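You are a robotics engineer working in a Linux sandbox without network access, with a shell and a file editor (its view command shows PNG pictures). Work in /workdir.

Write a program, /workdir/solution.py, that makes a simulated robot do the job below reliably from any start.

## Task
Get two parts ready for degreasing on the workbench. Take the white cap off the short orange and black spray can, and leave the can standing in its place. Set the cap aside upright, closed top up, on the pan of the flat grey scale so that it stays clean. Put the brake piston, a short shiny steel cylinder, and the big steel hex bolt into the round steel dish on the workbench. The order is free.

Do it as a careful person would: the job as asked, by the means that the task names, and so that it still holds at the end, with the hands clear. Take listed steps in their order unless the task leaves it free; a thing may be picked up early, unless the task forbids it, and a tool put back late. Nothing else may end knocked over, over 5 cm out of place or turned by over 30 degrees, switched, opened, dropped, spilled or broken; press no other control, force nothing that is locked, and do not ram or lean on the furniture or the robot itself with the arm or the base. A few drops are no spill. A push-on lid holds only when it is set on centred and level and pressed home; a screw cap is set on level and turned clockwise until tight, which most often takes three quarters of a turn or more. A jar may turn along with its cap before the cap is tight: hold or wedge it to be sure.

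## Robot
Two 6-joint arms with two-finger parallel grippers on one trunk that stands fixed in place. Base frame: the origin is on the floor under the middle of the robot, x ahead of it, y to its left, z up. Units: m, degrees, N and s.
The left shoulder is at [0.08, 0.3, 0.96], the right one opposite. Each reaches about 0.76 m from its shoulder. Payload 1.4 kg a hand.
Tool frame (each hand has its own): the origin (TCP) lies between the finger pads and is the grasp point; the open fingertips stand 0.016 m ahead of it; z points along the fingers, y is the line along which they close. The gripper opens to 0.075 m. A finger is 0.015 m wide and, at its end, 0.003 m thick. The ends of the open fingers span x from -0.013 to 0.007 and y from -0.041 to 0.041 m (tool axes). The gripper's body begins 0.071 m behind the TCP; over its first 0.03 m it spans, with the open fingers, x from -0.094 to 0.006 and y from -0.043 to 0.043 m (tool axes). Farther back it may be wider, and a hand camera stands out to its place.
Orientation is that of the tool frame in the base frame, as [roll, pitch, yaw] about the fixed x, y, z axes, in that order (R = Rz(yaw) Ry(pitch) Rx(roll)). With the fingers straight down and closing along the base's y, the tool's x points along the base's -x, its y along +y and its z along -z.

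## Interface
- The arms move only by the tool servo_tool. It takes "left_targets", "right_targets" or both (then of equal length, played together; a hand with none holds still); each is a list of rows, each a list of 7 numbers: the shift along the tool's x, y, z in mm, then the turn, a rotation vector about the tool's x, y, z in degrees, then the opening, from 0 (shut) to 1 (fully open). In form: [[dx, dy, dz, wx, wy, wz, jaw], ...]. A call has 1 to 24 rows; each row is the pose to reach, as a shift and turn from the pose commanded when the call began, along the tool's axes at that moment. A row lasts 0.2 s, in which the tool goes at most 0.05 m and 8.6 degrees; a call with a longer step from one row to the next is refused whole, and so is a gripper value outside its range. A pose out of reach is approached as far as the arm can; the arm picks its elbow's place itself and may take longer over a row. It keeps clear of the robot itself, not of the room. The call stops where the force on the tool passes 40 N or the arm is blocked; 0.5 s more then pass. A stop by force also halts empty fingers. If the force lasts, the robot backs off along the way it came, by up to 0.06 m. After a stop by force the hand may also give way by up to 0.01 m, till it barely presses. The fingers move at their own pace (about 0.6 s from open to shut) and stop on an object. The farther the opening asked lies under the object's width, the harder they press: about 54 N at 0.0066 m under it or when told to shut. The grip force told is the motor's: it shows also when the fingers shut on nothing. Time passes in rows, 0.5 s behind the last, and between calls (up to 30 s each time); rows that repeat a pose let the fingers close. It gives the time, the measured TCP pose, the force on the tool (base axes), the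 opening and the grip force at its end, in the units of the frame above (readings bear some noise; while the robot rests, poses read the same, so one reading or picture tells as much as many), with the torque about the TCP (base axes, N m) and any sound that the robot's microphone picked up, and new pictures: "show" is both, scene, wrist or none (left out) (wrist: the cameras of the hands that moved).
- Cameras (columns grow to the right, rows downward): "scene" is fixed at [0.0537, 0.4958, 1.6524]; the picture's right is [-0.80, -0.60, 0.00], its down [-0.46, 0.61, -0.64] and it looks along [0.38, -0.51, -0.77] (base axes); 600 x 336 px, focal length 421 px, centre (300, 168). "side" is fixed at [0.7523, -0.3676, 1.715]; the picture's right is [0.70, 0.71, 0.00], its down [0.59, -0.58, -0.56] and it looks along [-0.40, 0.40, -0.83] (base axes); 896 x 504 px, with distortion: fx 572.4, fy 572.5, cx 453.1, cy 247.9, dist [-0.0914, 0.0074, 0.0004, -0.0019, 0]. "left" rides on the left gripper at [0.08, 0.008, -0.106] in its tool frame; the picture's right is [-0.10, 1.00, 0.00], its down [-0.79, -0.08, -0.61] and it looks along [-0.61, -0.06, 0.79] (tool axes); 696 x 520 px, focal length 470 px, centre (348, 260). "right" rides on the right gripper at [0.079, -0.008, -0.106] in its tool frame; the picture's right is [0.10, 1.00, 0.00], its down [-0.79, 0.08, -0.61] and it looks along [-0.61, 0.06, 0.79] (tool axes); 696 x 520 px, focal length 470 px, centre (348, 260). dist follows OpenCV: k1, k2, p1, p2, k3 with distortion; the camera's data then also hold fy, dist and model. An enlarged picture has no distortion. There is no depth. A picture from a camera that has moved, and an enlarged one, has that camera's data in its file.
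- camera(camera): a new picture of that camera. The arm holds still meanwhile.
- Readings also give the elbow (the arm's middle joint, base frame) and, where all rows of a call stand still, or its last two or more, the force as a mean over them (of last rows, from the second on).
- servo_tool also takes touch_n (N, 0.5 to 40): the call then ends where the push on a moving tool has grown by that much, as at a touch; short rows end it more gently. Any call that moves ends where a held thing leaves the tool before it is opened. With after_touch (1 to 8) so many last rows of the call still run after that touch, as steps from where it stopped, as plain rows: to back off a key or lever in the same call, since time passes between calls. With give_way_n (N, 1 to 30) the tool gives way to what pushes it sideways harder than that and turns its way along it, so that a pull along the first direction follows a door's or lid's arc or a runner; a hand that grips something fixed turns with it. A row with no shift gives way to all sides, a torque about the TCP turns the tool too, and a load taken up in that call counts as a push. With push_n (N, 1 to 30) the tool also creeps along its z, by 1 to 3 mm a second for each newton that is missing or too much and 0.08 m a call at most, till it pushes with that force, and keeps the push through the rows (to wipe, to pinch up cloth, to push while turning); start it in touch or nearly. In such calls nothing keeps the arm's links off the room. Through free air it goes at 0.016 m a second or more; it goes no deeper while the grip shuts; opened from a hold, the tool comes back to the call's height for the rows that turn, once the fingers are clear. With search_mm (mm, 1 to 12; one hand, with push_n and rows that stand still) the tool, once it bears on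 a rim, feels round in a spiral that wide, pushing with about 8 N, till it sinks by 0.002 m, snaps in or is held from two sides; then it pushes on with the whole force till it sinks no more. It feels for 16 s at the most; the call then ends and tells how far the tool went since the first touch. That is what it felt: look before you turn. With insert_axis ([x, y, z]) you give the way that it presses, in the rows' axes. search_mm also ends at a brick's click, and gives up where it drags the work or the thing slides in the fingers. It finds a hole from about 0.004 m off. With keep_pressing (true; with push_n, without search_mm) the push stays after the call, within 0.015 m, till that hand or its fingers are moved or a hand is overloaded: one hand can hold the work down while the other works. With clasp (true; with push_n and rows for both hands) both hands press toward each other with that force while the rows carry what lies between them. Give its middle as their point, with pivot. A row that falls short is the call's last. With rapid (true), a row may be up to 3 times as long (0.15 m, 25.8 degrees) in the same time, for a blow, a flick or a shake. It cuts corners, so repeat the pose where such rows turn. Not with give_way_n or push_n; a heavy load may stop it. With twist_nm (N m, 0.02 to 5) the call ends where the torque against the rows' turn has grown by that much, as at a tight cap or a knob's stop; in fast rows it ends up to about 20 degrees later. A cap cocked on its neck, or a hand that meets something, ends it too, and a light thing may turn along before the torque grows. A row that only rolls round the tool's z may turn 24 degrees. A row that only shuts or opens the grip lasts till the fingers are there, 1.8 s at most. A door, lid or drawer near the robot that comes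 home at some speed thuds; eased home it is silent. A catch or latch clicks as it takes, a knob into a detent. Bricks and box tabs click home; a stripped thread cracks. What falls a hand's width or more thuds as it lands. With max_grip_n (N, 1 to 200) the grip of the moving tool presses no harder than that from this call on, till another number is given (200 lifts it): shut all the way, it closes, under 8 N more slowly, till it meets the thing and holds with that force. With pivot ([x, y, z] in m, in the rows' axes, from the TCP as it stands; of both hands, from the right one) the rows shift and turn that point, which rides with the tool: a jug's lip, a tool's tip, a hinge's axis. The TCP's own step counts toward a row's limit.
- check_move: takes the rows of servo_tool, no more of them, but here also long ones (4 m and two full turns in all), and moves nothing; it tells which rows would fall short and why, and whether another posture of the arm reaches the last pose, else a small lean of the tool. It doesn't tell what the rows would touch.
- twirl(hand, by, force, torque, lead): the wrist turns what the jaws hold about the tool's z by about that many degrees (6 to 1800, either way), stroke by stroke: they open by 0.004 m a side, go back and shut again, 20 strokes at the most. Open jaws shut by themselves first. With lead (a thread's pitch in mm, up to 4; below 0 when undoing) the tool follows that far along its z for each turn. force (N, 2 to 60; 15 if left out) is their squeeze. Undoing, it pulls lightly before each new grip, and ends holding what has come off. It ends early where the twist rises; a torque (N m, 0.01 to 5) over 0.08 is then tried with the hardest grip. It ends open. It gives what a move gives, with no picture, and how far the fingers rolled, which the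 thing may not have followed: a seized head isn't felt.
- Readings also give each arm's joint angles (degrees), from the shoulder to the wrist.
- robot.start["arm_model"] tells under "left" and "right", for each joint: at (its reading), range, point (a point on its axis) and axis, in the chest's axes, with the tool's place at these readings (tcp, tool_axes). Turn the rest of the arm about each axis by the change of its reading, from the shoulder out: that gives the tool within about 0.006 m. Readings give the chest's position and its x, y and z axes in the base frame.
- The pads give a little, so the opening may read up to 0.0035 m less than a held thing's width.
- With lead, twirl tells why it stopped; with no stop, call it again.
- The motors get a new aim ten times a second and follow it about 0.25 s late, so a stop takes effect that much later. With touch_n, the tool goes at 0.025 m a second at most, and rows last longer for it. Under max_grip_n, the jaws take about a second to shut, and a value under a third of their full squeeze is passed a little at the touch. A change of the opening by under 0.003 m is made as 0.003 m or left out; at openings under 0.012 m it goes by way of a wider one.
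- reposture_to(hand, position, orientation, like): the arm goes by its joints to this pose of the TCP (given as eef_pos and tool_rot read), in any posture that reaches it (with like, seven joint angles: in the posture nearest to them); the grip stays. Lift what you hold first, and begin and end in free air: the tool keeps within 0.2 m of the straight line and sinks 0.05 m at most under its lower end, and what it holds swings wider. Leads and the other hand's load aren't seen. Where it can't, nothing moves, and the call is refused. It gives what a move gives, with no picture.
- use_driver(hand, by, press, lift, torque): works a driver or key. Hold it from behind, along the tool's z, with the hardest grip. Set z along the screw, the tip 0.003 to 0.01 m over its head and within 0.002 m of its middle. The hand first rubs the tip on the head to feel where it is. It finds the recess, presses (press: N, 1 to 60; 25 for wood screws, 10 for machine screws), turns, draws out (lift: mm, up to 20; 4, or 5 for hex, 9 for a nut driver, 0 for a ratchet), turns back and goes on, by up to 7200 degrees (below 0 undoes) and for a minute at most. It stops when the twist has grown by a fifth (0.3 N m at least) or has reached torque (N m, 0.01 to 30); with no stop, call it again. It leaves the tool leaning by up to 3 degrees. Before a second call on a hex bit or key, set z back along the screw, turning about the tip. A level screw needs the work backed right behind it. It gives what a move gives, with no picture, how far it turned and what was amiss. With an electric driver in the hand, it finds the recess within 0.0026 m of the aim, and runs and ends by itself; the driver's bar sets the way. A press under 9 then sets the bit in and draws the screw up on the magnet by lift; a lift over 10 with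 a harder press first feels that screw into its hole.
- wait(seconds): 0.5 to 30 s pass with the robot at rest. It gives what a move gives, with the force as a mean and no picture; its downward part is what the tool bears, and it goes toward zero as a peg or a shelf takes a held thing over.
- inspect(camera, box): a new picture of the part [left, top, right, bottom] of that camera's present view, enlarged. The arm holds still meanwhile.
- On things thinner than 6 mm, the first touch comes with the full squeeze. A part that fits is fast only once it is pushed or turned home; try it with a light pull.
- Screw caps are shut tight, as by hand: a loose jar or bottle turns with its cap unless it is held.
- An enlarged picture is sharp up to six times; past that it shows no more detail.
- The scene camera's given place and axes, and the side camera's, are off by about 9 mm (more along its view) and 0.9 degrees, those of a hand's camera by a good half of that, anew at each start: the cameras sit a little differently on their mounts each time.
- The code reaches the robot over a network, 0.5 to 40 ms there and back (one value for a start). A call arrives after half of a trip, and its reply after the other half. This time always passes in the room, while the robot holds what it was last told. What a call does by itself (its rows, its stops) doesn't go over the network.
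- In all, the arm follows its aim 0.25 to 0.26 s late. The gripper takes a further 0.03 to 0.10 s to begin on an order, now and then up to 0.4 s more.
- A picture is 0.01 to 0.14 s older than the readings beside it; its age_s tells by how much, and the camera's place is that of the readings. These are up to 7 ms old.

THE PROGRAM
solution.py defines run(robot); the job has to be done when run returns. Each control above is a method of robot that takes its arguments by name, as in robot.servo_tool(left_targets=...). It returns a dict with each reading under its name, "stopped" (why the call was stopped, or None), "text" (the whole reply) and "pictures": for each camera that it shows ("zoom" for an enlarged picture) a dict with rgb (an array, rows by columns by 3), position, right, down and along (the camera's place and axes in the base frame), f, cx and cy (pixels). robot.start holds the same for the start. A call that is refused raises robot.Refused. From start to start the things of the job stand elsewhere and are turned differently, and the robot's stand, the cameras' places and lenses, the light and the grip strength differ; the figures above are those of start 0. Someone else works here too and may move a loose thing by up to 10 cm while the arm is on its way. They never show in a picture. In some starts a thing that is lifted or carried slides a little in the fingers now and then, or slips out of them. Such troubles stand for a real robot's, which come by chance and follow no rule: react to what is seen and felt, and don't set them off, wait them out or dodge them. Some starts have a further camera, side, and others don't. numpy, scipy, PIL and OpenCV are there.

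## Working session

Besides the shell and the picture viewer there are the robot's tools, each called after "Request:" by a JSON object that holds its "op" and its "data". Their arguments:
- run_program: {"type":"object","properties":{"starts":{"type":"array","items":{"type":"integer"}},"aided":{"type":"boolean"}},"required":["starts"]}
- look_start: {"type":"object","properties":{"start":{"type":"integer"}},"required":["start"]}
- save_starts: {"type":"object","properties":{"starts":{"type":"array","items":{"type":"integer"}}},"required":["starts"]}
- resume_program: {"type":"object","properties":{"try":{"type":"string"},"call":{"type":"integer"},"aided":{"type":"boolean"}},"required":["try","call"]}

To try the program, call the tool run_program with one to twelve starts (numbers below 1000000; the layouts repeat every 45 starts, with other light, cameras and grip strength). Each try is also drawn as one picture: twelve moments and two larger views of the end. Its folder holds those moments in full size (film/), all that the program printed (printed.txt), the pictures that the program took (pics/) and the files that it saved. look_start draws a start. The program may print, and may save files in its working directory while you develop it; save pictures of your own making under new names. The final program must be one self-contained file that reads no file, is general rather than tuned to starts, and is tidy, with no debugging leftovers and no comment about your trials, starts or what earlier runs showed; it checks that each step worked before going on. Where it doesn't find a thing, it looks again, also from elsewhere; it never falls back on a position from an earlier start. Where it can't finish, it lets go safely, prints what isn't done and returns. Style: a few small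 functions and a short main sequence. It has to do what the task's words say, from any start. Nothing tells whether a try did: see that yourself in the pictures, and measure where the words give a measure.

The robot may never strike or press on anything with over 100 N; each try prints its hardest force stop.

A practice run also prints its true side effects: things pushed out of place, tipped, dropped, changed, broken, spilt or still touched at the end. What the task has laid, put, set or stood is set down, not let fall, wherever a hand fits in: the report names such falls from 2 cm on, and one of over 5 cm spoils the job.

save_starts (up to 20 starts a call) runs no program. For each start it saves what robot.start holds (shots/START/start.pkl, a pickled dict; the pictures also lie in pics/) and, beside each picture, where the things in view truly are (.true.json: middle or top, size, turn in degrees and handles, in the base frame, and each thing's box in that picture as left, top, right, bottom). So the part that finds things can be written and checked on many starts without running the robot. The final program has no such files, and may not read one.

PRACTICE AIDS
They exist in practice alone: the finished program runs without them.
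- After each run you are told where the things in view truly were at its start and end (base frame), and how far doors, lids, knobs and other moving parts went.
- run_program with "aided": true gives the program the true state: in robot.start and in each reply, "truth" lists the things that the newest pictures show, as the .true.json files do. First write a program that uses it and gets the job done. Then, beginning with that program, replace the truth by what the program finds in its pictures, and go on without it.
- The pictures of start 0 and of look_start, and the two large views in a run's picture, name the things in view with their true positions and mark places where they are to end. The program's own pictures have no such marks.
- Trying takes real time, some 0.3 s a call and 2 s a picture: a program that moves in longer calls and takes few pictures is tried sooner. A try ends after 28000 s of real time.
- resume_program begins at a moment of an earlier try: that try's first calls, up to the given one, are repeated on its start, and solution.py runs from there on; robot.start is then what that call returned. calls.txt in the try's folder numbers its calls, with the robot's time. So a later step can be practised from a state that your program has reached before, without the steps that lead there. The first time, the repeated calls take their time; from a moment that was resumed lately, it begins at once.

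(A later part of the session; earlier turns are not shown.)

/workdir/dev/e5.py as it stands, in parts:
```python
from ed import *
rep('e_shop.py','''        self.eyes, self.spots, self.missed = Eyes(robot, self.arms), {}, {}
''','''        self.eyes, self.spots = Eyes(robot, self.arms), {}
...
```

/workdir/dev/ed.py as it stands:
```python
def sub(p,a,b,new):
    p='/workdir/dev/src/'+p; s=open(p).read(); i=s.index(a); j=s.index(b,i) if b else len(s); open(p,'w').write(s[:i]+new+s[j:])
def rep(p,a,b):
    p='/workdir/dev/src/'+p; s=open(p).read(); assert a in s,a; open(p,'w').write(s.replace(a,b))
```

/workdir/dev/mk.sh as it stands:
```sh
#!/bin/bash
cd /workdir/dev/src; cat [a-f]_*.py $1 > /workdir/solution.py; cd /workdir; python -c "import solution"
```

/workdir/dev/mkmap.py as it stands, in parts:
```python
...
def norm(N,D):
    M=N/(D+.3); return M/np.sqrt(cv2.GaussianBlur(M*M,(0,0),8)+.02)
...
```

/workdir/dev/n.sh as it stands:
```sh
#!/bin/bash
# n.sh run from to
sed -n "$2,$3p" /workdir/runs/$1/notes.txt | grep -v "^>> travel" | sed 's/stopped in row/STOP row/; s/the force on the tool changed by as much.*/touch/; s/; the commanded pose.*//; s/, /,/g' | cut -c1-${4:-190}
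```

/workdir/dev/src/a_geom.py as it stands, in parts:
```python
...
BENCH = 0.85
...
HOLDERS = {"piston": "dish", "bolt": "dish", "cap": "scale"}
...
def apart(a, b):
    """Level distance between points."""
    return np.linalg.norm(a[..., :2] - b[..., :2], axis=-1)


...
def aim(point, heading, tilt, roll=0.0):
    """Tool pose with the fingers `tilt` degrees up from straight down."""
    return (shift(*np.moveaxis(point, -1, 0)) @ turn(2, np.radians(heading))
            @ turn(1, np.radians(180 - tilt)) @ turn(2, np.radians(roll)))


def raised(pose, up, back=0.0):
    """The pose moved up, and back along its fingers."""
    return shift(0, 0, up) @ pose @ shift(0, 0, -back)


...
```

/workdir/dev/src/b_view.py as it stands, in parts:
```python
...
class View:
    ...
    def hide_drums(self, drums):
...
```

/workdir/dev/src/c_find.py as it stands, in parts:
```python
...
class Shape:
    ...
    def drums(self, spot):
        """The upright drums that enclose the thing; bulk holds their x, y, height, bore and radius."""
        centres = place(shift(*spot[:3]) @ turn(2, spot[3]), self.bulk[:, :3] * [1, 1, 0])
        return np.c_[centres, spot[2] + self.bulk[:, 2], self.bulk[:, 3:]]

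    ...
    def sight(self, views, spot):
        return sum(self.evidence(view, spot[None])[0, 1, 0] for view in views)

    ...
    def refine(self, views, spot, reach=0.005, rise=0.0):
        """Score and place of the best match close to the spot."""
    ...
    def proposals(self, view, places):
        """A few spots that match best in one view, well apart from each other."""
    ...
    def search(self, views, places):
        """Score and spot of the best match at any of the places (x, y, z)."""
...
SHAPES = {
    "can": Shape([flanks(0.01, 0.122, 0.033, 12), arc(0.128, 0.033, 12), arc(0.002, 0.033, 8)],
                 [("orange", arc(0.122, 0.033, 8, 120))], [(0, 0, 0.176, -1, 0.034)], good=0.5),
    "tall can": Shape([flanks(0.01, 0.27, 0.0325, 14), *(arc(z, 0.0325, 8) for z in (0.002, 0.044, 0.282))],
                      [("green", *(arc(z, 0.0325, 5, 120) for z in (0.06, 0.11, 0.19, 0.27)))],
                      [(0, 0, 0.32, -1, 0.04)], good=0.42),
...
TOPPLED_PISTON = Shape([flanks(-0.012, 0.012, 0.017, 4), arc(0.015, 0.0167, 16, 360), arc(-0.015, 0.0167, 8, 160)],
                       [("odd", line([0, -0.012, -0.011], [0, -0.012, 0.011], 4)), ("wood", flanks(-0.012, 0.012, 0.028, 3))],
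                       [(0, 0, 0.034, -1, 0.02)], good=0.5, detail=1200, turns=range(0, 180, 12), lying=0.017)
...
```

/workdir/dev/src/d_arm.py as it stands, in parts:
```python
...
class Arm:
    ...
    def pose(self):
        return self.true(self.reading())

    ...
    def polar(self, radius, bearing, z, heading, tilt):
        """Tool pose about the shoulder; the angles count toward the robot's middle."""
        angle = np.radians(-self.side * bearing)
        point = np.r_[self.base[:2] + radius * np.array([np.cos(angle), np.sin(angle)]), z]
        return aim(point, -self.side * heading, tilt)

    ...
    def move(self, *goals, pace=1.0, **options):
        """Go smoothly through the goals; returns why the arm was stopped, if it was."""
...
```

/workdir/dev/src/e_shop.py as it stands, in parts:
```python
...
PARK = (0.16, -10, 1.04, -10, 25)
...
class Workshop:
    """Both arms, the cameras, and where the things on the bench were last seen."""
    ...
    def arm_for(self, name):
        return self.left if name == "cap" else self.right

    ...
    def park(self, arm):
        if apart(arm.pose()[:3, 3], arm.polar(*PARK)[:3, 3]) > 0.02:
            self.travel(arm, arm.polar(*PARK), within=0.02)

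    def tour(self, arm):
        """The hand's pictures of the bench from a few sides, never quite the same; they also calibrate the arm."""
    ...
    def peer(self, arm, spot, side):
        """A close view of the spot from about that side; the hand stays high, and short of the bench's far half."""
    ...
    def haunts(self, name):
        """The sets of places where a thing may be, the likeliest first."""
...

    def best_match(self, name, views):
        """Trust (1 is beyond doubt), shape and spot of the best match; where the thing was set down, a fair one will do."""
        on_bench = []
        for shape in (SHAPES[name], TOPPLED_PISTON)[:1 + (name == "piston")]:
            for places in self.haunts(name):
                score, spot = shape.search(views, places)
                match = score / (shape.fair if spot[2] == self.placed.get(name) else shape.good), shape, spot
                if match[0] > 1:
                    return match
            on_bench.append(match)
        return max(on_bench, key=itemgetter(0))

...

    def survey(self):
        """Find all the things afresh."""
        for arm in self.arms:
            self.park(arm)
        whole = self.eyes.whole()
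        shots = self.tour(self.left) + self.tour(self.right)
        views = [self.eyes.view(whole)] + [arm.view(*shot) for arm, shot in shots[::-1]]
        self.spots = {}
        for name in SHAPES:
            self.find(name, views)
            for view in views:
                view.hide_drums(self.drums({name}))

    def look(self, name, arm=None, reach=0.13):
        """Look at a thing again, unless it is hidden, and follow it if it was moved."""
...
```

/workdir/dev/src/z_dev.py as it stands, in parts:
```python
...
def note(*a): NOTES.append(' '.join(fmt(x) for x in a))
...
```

```bash
cd /workdir/dev; python - <<'E'
from ed import *
sub('e_shop.py','    def best_match(','    def survey(','''    def best_match(self, name, views, ruled_out):
        """Trust (1 is beyond doubt), shape and spot of the best match; where the thing was set down, a fair one will do."""
        matches = []
        for shape in (SHAPES[name], TOPPLED_PISTON) if name == "piston" else (SHAPES[name],):
            for places in self.haunts(name):
                for spot in ruled_out:
                    places = places[np.linalg.norm(places - spot[:3], axis=1) > 0.015]
                if len(places):
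                    score, spot = shape.search(views, places)
                    matches.append((score / (shape.fair if spot[2] == self.placed.get(name) else shape.good), shape, spot))
                    if matches[-1][0] > 1:
                        return matches[-1]
        return max(matches, key=itemgetter(0))

    def find(self, name, views):
        """Note where the thing is; a doubtful match for a thing to be moved has to stand up to a close look."""
        ruled_out = []
        while len(ruled_out) < (3 if name in HOLDERS else 1):
            trust, shape, spot = self.best_match(name, views, ruled_out)
            if name in HOLDERS and trust < 1:
                views = [self.peer(self.arm_for(name), spot, side) for side in (-35, 35)] + views
                self.park(self.arm_for(name))
                score, spot = shape.refine(views, spot)
                trust = score / (shape.fair if spot[2] in (BENCH, self.placed.get(name)) else shape.good)
            if trust > (1 if name in HOLDERS else 0.5):
                self.spots[name], self.shapes[name] = spot, shape
                return
            ruled_out.append(spot)

''')
E
./mk.sh z_dev.py
```

```text
(no output)
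```

Request:
{"op": "resume_program", "data": {"try": "033_start52", "call": 57, "aided": true}}

```text
start 52: the program crashed; ended at 85 s after 0 calls; force stops 0; side effects: brake piston was let fall 4 cm into its place; picture: runs/034_start52/film.png
truly, at the start (base frame, m): small capped brake cleaner can middle [0.474, 0.077, 0.931], turned -166.0 degrees; lid middle [0.474, 0.077, 1.003], turned -166.0 degrees; scale pan top [0.57, 0.25, 0.883], turned -90.0 degrees; brake piston middle [0.581, -0.06, 0.865], turned 103.0 degrees; steel parts dish middle [0.491, -0.298, 0.871], turned 31.0 degrees; M10 hex bolt middle [0.726, -0.071, 0.858], turned 107.0 degrees; scale tare key middle [0.47, 0.197, 0.879], slid to -0.0 (shut 0.0, open 0.002); parts scale middle [0.545, 0.25, 0.866], turned -90.0 degrees; brake cleaner can middle [0.72, 0.265, 0.996], turned -90.0 degrees; copper paste tin middle [0.725, 0.16, 0.863], turned -90.0 degrees; left workbench drawer middle [0.725, 0.289, 0.724], slid to 0.0 (shut 0.0, open 0.685); bench can spray button middle [0.72, 0.265, 1.153], slid to -0.0 (shut 0.0, open 0.003); sponge middle [0.73, -0.305, 0.866]; red workshop rag middle [0.8, 0.454, 0.855], its own corners [[0.67, 0.579, 0.853], [0.672, 0.332, 0.855], [0.929, 0.333, 0.853], [0.93, 0.58, 0.854]], 97% lying open; radiator cap middle [0.835, 0.23, 0.856], turned -90.0 degrees
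truly, at the end (base frame, m): small capped brake cleaner can middle [0.474, 0.077, 0.931], turned -166.0 degrees; lid middle [0.474, 0.077, 1.003], turned -166.0 degrees; scale pan top [0.57, 0.25, 0.883], turned -90.0 degrees; brake piston middle [0.593, -0.022, 0.867], turned 159.0 degrees; steel parts dish middle [0.491, -0.298, 0.871], turned 31.0 degrees; M10 hex bolt middle [0.726, -0.071, 0.858], turned 107.0 degrees; scale tare key middle [0.47, 0.197, 0.879], slid to -0.0 (shut 0.0, open 0.002); parts scale middle [0.545, 0.25, 0.866], turned -90.0 degrees
truly, parts that move: scale tare key slides from 0 (shut) to 2 (open) mm: -0 at the start, -0 to -0 on the way, -0 at the end; left workbench drawer slides from 0 (shut) to 685 (open) mm: 0 at the start, 0 to 0 on the way, 0 at the end; bench can spray button slides from 0 (shut) to 3 (open) mm: -0 at the start, -0 to -0 on the way, -0 at the end; middle workbench drawer slides from 0 (shut) to 685 (open) mm: 0 at the start, 0 to 0 on the way, 0 at the end
Traceback (most recent call last):
  File "solution.py", line 1288, in run
    try: _run(Rec(robot))
         ~~~~^^^^^^^^^^^^
  File "solution.py", line 1196, in run
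    shop, tries = Workshop(robot), dict.fromkeys(HOLDERS, 0)
                  ~~~~~~~~^^^^^^^
  File "solution.py", line 1267, in wi
    def wi(s,r): SH.append(s); _wi(s,r)
                               ~~~^^^^^
  File "solution.py", line 682, in __init__
    self.left, self.right = self.arms = Arm(robot, readings, "left", 1), Arm(robot, readings, "right", -1)
                                        ~~~^^^^^^^^^^^^^^^^^^^^^^^^^^^^
  File "solution.py", line 480, in __init__
    self.mount = np.linalg.inv(self.reading()) @ camera_pose(robot.start["pictures"][name])
                                                             ~~~~~~~~~~~~~~~~~~~~~~~^^^^^^
KeyError: 'left'

During handling of the above exception, another exception occurred:

Traceback (most recent call last):
  File "solution.py", line 1294, in run
    e=SH[0].eyes; pickle.dump((SN,(e.reference.rgb,e.reference.lens,e.reference.pose),robot.start),open('snaps.pkl','wb')); pickle.dump(VIEWS,open('views.pkl','wb'))
      ^^^^^^^^^^
AttributeError: 'Workshop' object has no attribute 'eyes'
```

```bash
cd /workdir/dev; cat src/y_snap.py; cat >> src/z_dev.py <<'E'
_run2=run
def run(robot):
    if 'left' not in robot.start.get('pictures',{}):
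        robot.start['pictures']={c:robot.camera(camera=c)['pictures'][c] for c in('scene','left','right')}
    _run2(robot)
E
./mk.sh z_dev.py
```

```text
def restore(robot,run,call):
    import pickle
    SN,(rgb,lens,pose),start=pickle.load(open(f'/workdir/runs/{run}/snaps.pkl','rb')); st=SN[call]; now=robot.start; robot.start=start
    shop=Workshop(robot); shop.left.readings.update(now); shop.spots=st['spots']; e=shop.eyes
    for a,d,s in zip(shop.arms,st['arms'],st['samples']): a.__dict__.update(d); e.samples[a]=s
    e.reference=View({'rgb':rgb,'f':lens[0,0],'cx':lens[0,2]+.5,'cy':lens[1,2]+.5},pose); e.pattern=e.reference.grain(); e.error=st['eye']
    return shop
```

Request:
{"op": "resume_program", "data": {"try": "033_start52", "call": 57, "aided": true}}

```text
start 52: the program ran to its end; ended at 368 s after 212 calls; force stops 0; side effects: none; picture: runs/035_start52/film.png
truly, at the start (base frame, m): small capped brake cleaner can middle [0.474, 0.077, 0.931], turned -166.0 degrees; lid middle [0.474, 0.077, 1.003], turned -166.0 degrees; scale pan top [0.57, 0.25, 0.883], turned -90.0 degrees; brake piston middle [0.581, -0.06, 0.865], turned 103.0 degrees; steel parts dish middle [0.491, -0.298, 0.871], turned 31.0 degrees; M10 hex bolt middle [0.726, -0.071, 0.858], turned 107.0 degrees; scale tare key middle [0.47, 0.197, 0.879], slid to -0.0 (shut 0.0, open 0.002); parts scale middle [0.545, 0.25, 0.866], turned -90.0 degrees; brake cleaner can middle [0.72, 0.265, 0.996], turned -90.0 degrees; copper paste tin middle [0.725, 0.16, 0.863], turned -90.0 degrees; left workbench drawer middle [0.725, 0.289, 0.724], slid to 0.0 (shut 0.0, open 0.685); bench can spray button middle [0.72, 0.265, 1.153], slid to -0.0 (shut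 0.0, open 0.003); sponge middle [0.73, -0.305, 0.866]; red workshop rag middle [0.8, 0.454, 0.855], its own corners [[0.67, 0.579, 0.853], [0.672, 0.332, 0.855], [0.929, 0.333, 0.853], [0.93, 0.58, 0.854]], 97% lying open; radiator cap middle [0.835, 0.23, 0.856], turned -90.0 degrees
truly, at the end (base frame, m): small capped brake cleaner can middle [0.472, 0.077, 0.931], turned -166.0 degrees; lid middle [0.567, 0.243, 0.906], turned -148.0 degrees; scale pan top [0.57, 0.25, 0.883], turned -90.0 degrees; brake piston middle [0.507, -0.271, 0.881], turned 157.0 degrees; steel parts dish middle [0.491, -0.298, 0.871], turned 31.0 degrees; M10 hex bolt middle [0.484, -0.308, 0.872], turned 143.0 degrees; scale tare key middle [0.47, 0.197, 0.879], slid to -0.0 (shut 0.0, open 0.002); parts scale middle [0.545, 0.25, 0.866], turned -90.0 degrees
truly, parts that move: scale tare key slides from 0 (shut) to 2 (open) mm: -0 at the start, -0 to -0 on the way, -0 at the end; left workbench drawer slides from 0 (shut) to 685 (open) mm: 0 at the start, 0 to 0 on the way, 0 at the end; bench can spray button slides from 0 (shut) to 3 (open) mm: -0 at the start, -0 to -0 on the way, -0 at the end; middle workbench drawer slides from 0 (shut) to 685 (open) mm: 0 at the start, 0 to 0 on the way, 0 at the end; right workbench drawer slides from 0 (shut) to 685 (open) mm: 0 at the start, 0 to 0 on the way, 0 at the end; bronze bush slides from 0 (shut) to 26 (open) mm: 0 at the start, 0 to 0 on the way, 0 at the end
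```

```bash
cd /workdir/dev; python sm.py 035; cat > src/x_peer.py <<'E'


# ---- experiment: close looks at the true bolt, the best phantoms, and the empty dish
def run(robot):
    shop = Workshop(robot)
    for arm in shop.arms:
        arm.move(raised(arm.pose(), 0.05))
        arm.move(aim(arm.pose()[:3, 3] + [0, 0, 0.04], 0, 15), arm.polar(*PARK))
    whole = shop.eyes.whole()
    shots = shop.tour(shop.left) + shop.tour(shop.right)
    views = [shop.eyes.view(whole)] + [arm.view(*shot) for arm, shot in shots[::-1]]
    for name in list(SHAPES)[:-1]:
        shop.find(name, views)
        for view in views:
            view.hide_drums(shop.drums({name}))
    for name, shape in (("bolt", SHAPES["bolt"]), ("piston", TOPPLED_PISTON)):
        dish, bench = shop.haunts(name)
        bench = bench[apart(bench, shop.spots["piston"]) > 0.03]
        cands = sorted([shape.refine(views, p) for v in views for p in shape.proposals(v, bench)], key=lambda c: -c[0]); picks = []
        for sc, sp in cands:
            if all(apart(sp, p[1]) > .03 for p in picks) and len(picks) < (4 if name == "bolt" else 2): picks.append((sc, sp))
        for sc, sp in picks + [shape.search(views, dish)]:
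            near = [shop.peer(shop.right, sp, side) for side in (-35, 35)]
            after = shape.refine(near + views, sp)
            note('RES', name, round(sc, 2), '->', round(after[0], 2), 'only near', round(shape.refine(near, sp)[0], 2), 'sight', round(shape.sight(near, after[1]), 1), sp[:3].round(2))
            shop.park(shop.right)
E
cat src/x_peer.py src/z_dev.py > src/w_tmp.py; ./mk.sh w_tmp.py; rm src/w_tmp.py
```

```text
035_start52 || S ca.69 ta.64 sc.78 di.79 caC.62 piD.26 pi.41 ToD.21 To.54 boD.23 bo.47 | PISTON pick0.8 l.65 deli1.0 l.28 | BOLT pick-0.1 drag0.3 DRAG l.56 l.57 pick0.3 l.57 deli0.7 l.26 | CAP pull1.0 deli1.0 l.63 || S ca.72 ta.67 sc.75 di.80 caC.23 caP.75 piD.53 boD.54 #209
```

Request:
{"op": "run_program", "data": {"starts": [48,27,53,14], "aided": true}}

```text
start 48: the program ran to its end; ended at 196 s after 77 calls; force stops 0; side effects: none; picture: runs/036_start48/film.png
truly, at the start (base frame, m): small capped brake cleaner can middle [0.6, -0.024, 0.931], turned 122.0 degrees; lid middle [0.6, -0.024, 1.003], turned 122.0 degrees; scale pan top [0.52, 0.25, 0.883], turned -90.0 degrees; brake piston middle [0.394, 0.023, 0.865], turned 83.0 degrees; steel parts dish middle [0.52, -0.265, 0.871], turned -1.0 degrees; M10 hex bolt middle [0.649, -0.207, 0.858], turned -84.0 degrees; scale tare key middle [0.42, 0.197, 0.879], slid to -0.0 (shut 0.0, open 0.002); parts scale middle [0.495, 0.25, 0.866], turned -90.0 degrees; sponge middle [0.68, -0.305, 0.866]; middle workbench drawer middle [0.675, -0.15, 0.724], slid to 0.0 (shut 0.0, open 0.685); brake disc middle [0.72, -0.47, 0.852], turned -90.0 degrees; wire brush middle [0.775, -0.21, 0.87], turned -90.0 degrees; brake cleaner can middle [0.67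, 0.265, 0.996], turned -90.0 degrees; copper paste tin middle [0.675, 0.16, 0.863], turned -90.0 degrees; left workbench drawer middle [0.675, 0.289, 0.724], slid to 0.0 (shut 0.0, open 0.685)
truly, at the end (base frame, m): small capped brake cleaner can middle [0.6, -0.024, 0.931], turned 122.0 degrees; lid middle [0.6, -0.024, 1.003], turned 122.0 degrees; scale pan top [0.52, 0.25, 0.883], turned -90.0 degrees; brake piston middle [0.394, 0.023, 0.865], turned 83.0 degrees; steel parts dish middle [0.546, -0.334, 0.871], turned 0.0 degrees; M10 hex bolt middle [0.649, -0.207, 0.858], turned -84.0 degrees; scale tare key middle [0.42, 0.197, 0.879], slid to -0.0 (shut 0.0, open 0.002); parts scale middle [0.495, 0.25, 0.866], turned -90.0 degrees
truly, parts that move: scale tare key slides from 0 (shut) to 2 (open) mm: -0 at the start, -0 to -0 on the way, -0 at the end; middle workbench drawer slides from 0 (shut) to 685 (open) mm: 0 at the start, 0 to 0 on the way, 0 at the end; left workbench drawer slides from 0 (shut) to 685 (open) mm: 0 at the start, 0 to 0 on the way, 0 at the end; bench can spray button slides from 0 (shut) to 3 (open) mm: -0 at the start, -0 to -0 on the way, -0 at the end; right workbench drawer slides from 0 (shut) to 685 (open) mm: 0 at the start, 0 to 0 on the way, 0 at the end; bronze bush slides from 0 (shut) to 26 (open) mm: 0 at the start, 0 to 0 on the way, 0 at the end

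start 27: the program ran to its end; ended at 181 s after 75 calls; force stops 0; side effects: none; picture: runs/036_start27/film.png
truly, at the start (base frame, m): small capped brake cleaner can middle [0.478, -0.038, 0.931], turned 23.0 degrees; lid middle [0.478, -0.038, 1.003], turned 23.0 degrees; scale pan top [0.47, 0.2, 0.883], turned -90.0 degrees; brake piston middle [0.406, -0.139, 0.865], turned 15.0 degrees; steel parts dish middle [0.429, -0.297, 0.871], turned 137.0 degrees; M10 hex bolt middle [0.622, -0.19, 0.858], turned 19.0 degrees; scale tare key middle [0.37, 0.147, 0.879], slid to -0.0 (shut 0.0, open 0.002); parts scale middle [0.445, 0.2, 0.866], turned -90.0 degrees; sponge middle [0.63, -0.355, 0.866]; wire brush middle [0.725, -0.26, 0.87], turned -90.0 degrees; brake cleaner can middle [0.62, 0.215, 0.996], turned -90.0 degrees; brake disc middle [0.67, -0.52, 0.852], turned -90.0 degrees; left workbench drawer middle [0.625, 0.239, 0.724], slid to 0.0 (shut 0.0, open 0.685); copper paste tin middle [0.625, 0.11, 0.863], turned -90.0 degrees; spanner middle [0.68, -0.03, 0.854], turned -90.0 degrees; float bowl middle [0.8, -0.328, 0.867], turned -80.0 degrees
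truly, at the end (base frame, m): small capped brake cleaner can middle [0.478, -0.038, 0.931], turned 23.0 degrees; lid middle [0.478, -0.038, 1.003], turned 23.0 degrees; scale pan top [0.47, 0.2, 0.883], turned -90.0 degrees; brake piston middle [0.406, -0.139, 0.865], turned 15.0 degrees; steel parts dish middle [0.429, -0.297, 0.871], turned 137.0 degrees; M10 hex bolt middle [0.622, -0.19, 0.858], turned 19.0 degrees; scale tare key middle [0.37, 0.147, 0.879], slid to -0.0 (shut 0.0, open 0.002); parts scale middle [0.445, 0.2, 0.866], turned -90.0 degrees; brake cleaner can middle [0.62, 0.215, 0.996], turned -90.0 degrees; bench can spray button middle [0.62, 0.215, 1.153], slid to -0.0 (shut 0.0, open 0.003); sponge middle [0.63, -0.355, 0.866]
truly, parts that move: scale tare key slides from 0 (shut) to 2 (open) mm: -0 at the start, -0 to -0 on the way, -0 at the end; left workbench drawer slides from 0 (shut) to 685 (open) mm: 0 at the start, 0 to 0 on the way, 0 at the end; bench can spray button slides from 0 (shut) to 3 (open) mm: -0 at the start, -0 to -0 on the way, -0 at the end; middle workbench drawer slides from 0 (shut) to 685 (open) mm: 0 at the start, 0 to 0 on the way, 0 at the end; bronze bush slides from 0 (shut) to 26 (open) mm: 0 at the start, 0 to 0 on the way, 0 at the end

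start 53: the program ran to its end; ended at 178 s after 75 calls; force stops 0; side effects: none; picture: runs/036_start53/film.png
truly, at the start (base frame, m): small capped brake cleaner can middle [0.526, 0.035, 0.931], turned 15.0 degrees; lid middle [0.526, 0.035, 1.003], turned 15.0 degrees; scale pan top [0.47, 0.25, 0.883], turned -90.0 degrees; brake piston middle [0.502, -0.133, 0.865], turned -56.0 degrees; steel parts dish middle [0.456, -0.306, 0.871], turned -91.0 degrees; M10 hex bolt middle [0.645, -0.119, 0.858], turned 15.0 degrees; scale tare key middle [0.37, 0.197, 0.879], slid to -0.0 (shut 0.0, open 0.002); parts scale middle [0.445, 0.25, 0.866], turned -90.0 degrees; sponge middle [0.63, -0.305, 0.866]; brake cleaner can middle [0.62, 0.265, 0.996], turned -90.0 degrees; copper paste tin middle [0.625, 0.16, 0.863], turned -90.0 degrees; left workbench drawer middle [0.625, 0.289, 0.724], slid to 0.0 (shut 0.0, open 0.685); middle workbench drawer middle [0.625, -0.15, 0.724], slid to 0.0 (shut 0.0, open 0.685); brake disc middle [0.67, -0.47, 0.852], turned -90.0 degrees; bench can spray button middle [0.62, 0.265, 1.153], slid to -0.0 (shut 0.0, open 0.003); wire brush middle [0.725, -0.21, 0.87], turned -90.0 degrees
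truly, at the end (base frame, m): small capped brake cleaner can middle [0.526, 0.035, 0.931], turned 15.0 degrees; lid middle [0.526, 0.035, 1.003], turned 15.0 degrees; scale pan top [0.47, 0.25, 0.883], turned -90.0 degrees; brake piston middle [0.502, -0.133, 0.865], turned -56.0 degrees; steel parts dish middle [0.456, -0.306, 0.871], turned -91.0 degrees; M10 hex bolt middle [0.645, -0.119, 0.858], turned 15.0 degrees; scale tare key middle [0.37, 0.197, 0.879], slid to -0.0 (shut 0.0, open 0.002); parts scale middle [0.445, 0.25, 0.866], turned -90.0 degrees; brake cleaner can middle [0.62, 0.265, 0.996], turned -90.0 degrees; bench can spray button middle [0.62, 0.265, 1.153], slid to -0.0 (shut 0.0, open 0.003); sponge middle [0.63, -0.305, 0.866]
truly, parts that move: scale tare key slides from 0 (shut) to 2 (open) mm: -0 at the start, -0 to -0 on the way, -0 at the end; left workbench drawer slides from 0 (shut) to 685 (open) mm: 0 at the start, 0 to 0 on the way, 0 at the end; middle workbench drawer slides from 0 (shut) to 685 (open) mm: 0 at the start, 0 to 0 on the way, 0 at the end; bench can spray button slides from 0 (shut) to 3 (open) mm: -0 at the start, -0 to -0 on the way, -0 at the end

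start 14: the program ran to its end; ended at 188 s after 75 calls; force stops 0; side effects: none; picture: runs/036_start14/film.png
truly, at the start (base frame, m): small capped brake cleaner can middle [0.441, -0.065, 0.931], turned 22.0 degrees; lid middle [0.441, -0.065, 1.003], turned 22.0 degrees; scale pan top [0.47, 0.2, 0.883], turned -90.0 degrees; brake piston middle [0.408, 0.025, 0.865], turned -178.0 degrees; steel parts dish middle [0.424, -0.305, 0.871], turned 128.0 degrees; M10 hex bolt middle [0.631, -0.271, 0.858], turned -11.0 degrees; scale tare key middle [0.37, 0.147, 0.879], slid to -0.0 (shut 0.0, open 0.002); parts scale middle [0.445, 0.2, 0.866], turned -90.0 degrees; sponge middle [0.63, -0.355, 0.866]; wire brush middle [0.725, -0.26, 0.87], turned -90.0 degrees; brake cleaner can middle [0.62, 0.215, 0.996], turned -90.0 degrees; brake disc middle [0.67, -0.52, 0.852], turned -90.0 degrees; left workbench drawer middle [0.625, 0.239, 0.724], slid to 0.0 (shut 0.0, open 0.685); copper paste tin middle [0.625, 0.11, 0.863], turned -90.0 degrees; spanner middle [0.68, -0.03, 0.854], turned -90.0 degrees; float bowl middle [0.8, -0.328, 0.867], turned -80.0 degrees
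truly, at the end (base frame, m): small capped brake cleaner can middle [0.441, -0.065, 0.931], turned 22.0 degrees; lid middle [0.441, -0.065, 1.003], turned 22.0 degrees; scale pan top [0.47, 0.2, 0.883], turned -90.0 degrees; brake piston middle [0.408, 0.025, 0.865], turned -178.0 degrees; steel parts dish middle [0.424, -0.305, 0.871], turned 128.0 degrees; M10 hex bolt middle [0.631, -0.271, 0.858], turned -11.0 degrees; scale tare key middle [0.37, 0.147, 0.879], slid to -0.0 (shut 0.0, open 0.002); parts scale middle [0.445, 0.2, 0.866], turned -90.0 degrees; brake cleaner can middle [0.62, 0.215, 0.996], turned -90.0 degrees; bench can spray button middle [0.62, 0.215, 1.153], slid to -0.0 (shut 0.0, open 0.003); sponge middle [0.63, -0.355, 0.866]
truly, parts that move: scale tare key slides from 0 (shut) to 2 (open) mm: -0 at the start, -0 to -0 on the way, -0 at the end; left workbench drawer slides from 0 (shut) to 685 (open) mm: 0 at the start, 0 to 0 on the way, 0 at the end; bench can spray button slides from 0 (shut) to 3 (open) mm: -0 at the start, -0 to -0 on the way, -0 at the end; middle workbench drawer slides from 0 (shut) to 685 (open) mm: 0 at the start, 0 to 0 on the way, 0 at the end; bronze bush slides from 0 (shut) to 26 (open) mm: 0 at the start, 0 to 0 on the way, 0 at the end
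```

```bash
cd /workdir/runs; for d in 036_*; do echo $d; grep "^RES\|TRUE dish\|TRUE bolt" $d/notes.txt; done; grep -n "TRUE dish" 036_start48/notes.txt
```

```text
036_start14
      TRUE dish [0.424, -0.305, 0.871] yaw 128.0 tilt 0
      TRUE bolt [0.631, -0.271, 0.858] yaw -11.0 tilt 0
RES bolt 0.44 -> 0.3 only near 0.4 sight 1.9 [0.62, -0.27, 0.85]
RES bolt 0.34 -> 0.28 only near 0.17 sight 2.0 [0.43, -0.1, 0.85]
RES bolt 0.23 -> 0.24 only near 0.33 sight 1.8 [0.67, 0.02, 0.85]
RES bolt 0.23 -> 0.23 only near 0.0 sight 0.0 [0.56, 0.16, 0.85]
RES bolt 0.19 -> 0.14 only near 0.12 sight 2.0 [0.43, -0.33, 0.86]
RES piston 0.28 -> 0.18 only near 0.1 sight 2.0 [0.63, 0.12, 0.85]
RES piston 0.22 -> 0.16 only near 0.12 sight 1.6 [0.72, -0.38, 0.85]
RES piston 0.3 -> 0.22 only near 0.21 sight 2.0 [0.43, -0.32, 0.86]
036_start27
      TRUE dish [0.429, -0.297, 0.871] yaw 137.0 tilt 0
      TRUE bolt [0.622, -0.19, 0.858] yaw 19.0 tilt 0
RES bolt 0.33 -> 0.1 only near 0.03 sight 1.2 [0.44, -0.4, 0.85]
RES bolt 0.33 -> 0.37 only near 0.43 sight 2.0 [0.62, -0.2, 0.85]
RES bolt 0.23 -> 0.2 only near 0.16 sight 2.0 [0.47, -0.07, 0.85]
RES bolt 0.2 -> 0.13 only near 0.11 sight 1.4 [0.51, -0.08, 0.85]
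RES bolt 0.18 -> 0.17 only near 0.12 sight 1.0 [0.46, -0.33, 0.86]
RES piston 0.38 -> 0.12 only near 0.08 sight 2.0 [0.44, -0.4, 0.85]
RES piston 0.24 -> 0.24 only near 0.24 sight 2.0 [0.63, 0.11, 0.85]
RES piston 0.24 -> 0.15 only near 0.11 sight 2.0 [0.46, -0.33, 0.86]
036_start48
      TRUE dish [0.52, -0.265, 0.871] yaw -1.0 tilt 0
      TRUE bolt [0.649, -0.207, 0.858] yaw -84.0 tilt 0
      TRUE dish [0.535, -0.306, 0.871] yaw 1.0 tilt 0
      TRUE dish [0.537, -0.31, 0.871] yaw 0.0 tilt 0
      TRUE dish [0.546, -0.334, 0.871] yaw 0.0 tilt 0
RES bolt 0.26 -> 0.51 only near 0.54 sight 1.8 [0.65, -0.21, 0.85]
RES bolt 0.17 -> 0.18 only near 0.0 sight 0.0 [0.5, 0.35, 0.85]
RES bolt 0.17 -> 0.09 only near 0.01 sight 1.3 [0.73, 0.07, 0.85]
RES bolt 0.16 -> 0.11 only near 0.07 sight 2.0 [0.63, -0.01, 0.85]
RES bolt 0.19 -> 0.11 only near -0.0 sight 2.0 [0.49, -0.3, 0.86]
RES piston 0.34 -> 0.12 only near 0.06 sight 2.0 [0.7, 0.17, 0.85]
RES piston 0.21 -> 0.11 only near 0.06 sight 2.0 [0.67, 0.14, 0.85]
RES piston 0.27 -> 0.18 only near 0.11 sight 2.0 [0.49, -0.3, 0.86]
036_start53
      TRUE dish [0.456, -0.306, 0.871] yaw -91.0 tilt 0
      TRUE bolt [0.645, -0.119, 0.858] yaw 15.0 tilt 0
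RES bolt 0.48 -> 0.45 only near 0.45 sight 2.0 [0.64, -0.13, 0.85]
RES bolt 0.31 -> 0.2 only near 0.07 sight 0.9 [0.56, 0.03, 0.85]
RES bolt 0.22 -> 0.27 only near 0.2 sight 2.0 [0.52, 0.0, 0.85]
RES bolt 0.22 -> 0.08 only near 0.03 sight 2.0 [0.46, -0.41, 0.85]
RES bolt 0.22 -> 0.2 only near 0.24 sight 2.0 [0.41, -0.28, 0.86]
RES piston 0.37 -> 0.16 only near 0.14 sight 2.0 [0.44, -0.4, 0.85]
RES piston 0.28 -> 0.07 only near 0.01 sight 1.7 [0.76, -0.29, 0.85]
RES piston 0.33 -> 0.27 only near 0.2 sight 2.0 [0.45, -0.33, 0.86]
5:      TRUE dish [0.52, -0.265, 0.871] yaw -1.0 tilt 0
118:      TRUE dish [0.535, -0.306, 0.871] yaw 1.0 tilt 0
119:      TRUE dish [0.537, -0.31, 0.871] yaw 0.0 tilt 0
124:      TRUE dish [0.546, -0.334, 0.871] yaw 0.0 tilt 0
```

```bash
cd /workdir/dev; ./n.sh 036_start48 108 126 170; python - <<'E'
from ed import *
sub('e_shop.py','    def find(','    def survey(','''    def find(self, name, views):
        """Note where the thing is; a doubtful match for a thing to be moved has to stand up to a close look."""
        ruled_out, arm = [], self.arm_for(name)
        while len(ruled_out) < (3 if name in HOLDERS else 1):
            trust, shape, spot = self.best_match(name, views, ruled_out)
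            if name in HOLDERS and trust < 1:
                score, spot = shape.refine([self.peer(arm, spot, side) for side in (-35, 35)], spot)
                trust = (trust + score / shape.good) / 2
                self.park(arm)
            if trust > (0.85 if name in HOLDERS else 0.5):
                self.spots[name], self.shapes[name] = spot, shape
                return
            ruled_out.append(spot)

''')
E
./mk.sh z_dev.py
```

```text
refine (bolt (0.1145 [0.7233,-0.0272,0.85,1.885]) moved [5.2,5.7,0.0,0.0] sight 1.9701) [35 0.1s]
refine (bolt (0.099 [0.644,0.1409,0.85,5.2521]) moved [1.0,2.9,0.0,-193.4] sight 0.6227) [35 0.1s]
refine (bolt (0.0768 [0.363,-0.074,0.85,4.5743]) moved [-1.1,1.0,0.0,-33.4] sight 6.369) [35 0.1s]
refine (bolt (0.0143 [0.4779,0.0216,0.85,1.2239]) moved [2.9,-2.4,0.0,176.6] sight 4.0807) [35 0.1s]
refine (bolt (0.0306 [0.3298,-0.0358,0.85,1.32]) moved [4.8,-5.8,0.0,63.3] sight 6.4759) [35 0.1s]
search (bolt 11 (0.1905 [0.4867,-0.304,0.864,2.5138])) [35 3.9s]
>> peer  right [0.6517,-0.2123,0.85,4.7343] -35
plan (peer [-29.3539,40.3949,0.1179] [1.14,1.12,0.99,0.98,0.71,0.96]) [35 0.3s]
   #36 67.8 r 16 r [-266.6,207.9,207.8,6.8,-15.4,8.4,1.0]  -> (0.5758 -0.1841 0.968) F (-9.2 -5.0 -2.2) w 0.0749  
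      TRUE dish [0.535,-0.306,0.871] yaw 1.0 tilt 0
      TRUE dish [0.537,-0.31,0.871] yaw 0.0 tilt 0
>> peer  right [0.6517,-0.2123,0.85,4.7343] 35
plan (peer [22.8292,42.9541,0.1226] [1.24,1.95,0.99,0.99,0.69,0.92]) [37 0.6s]
   #38 71.8 r 12 r [-20.8,-55.9,15.3,-34.2,-4.3,-38.8,1.0]  -> (0.5828 -0.2418 0.9642) F (5.2 0.2 0.3) w 0.0749  
      TRUE dish [0.546,-0.334,0.871] yaw 0.0 tilt 0
refine (bolt (0.5117 [0.6534,-0.2123,0.85,4.7277]) moved [1.6,0.0,0.0,-6.7] sight 2.6313) [39 0.2s]
refine (bolt (0.5439 [0.6531,-0.2138,0.85,4.741]) moved [1.3,-1.6,0.0,6.6] sight 1.7667) [39 0.0s]
```

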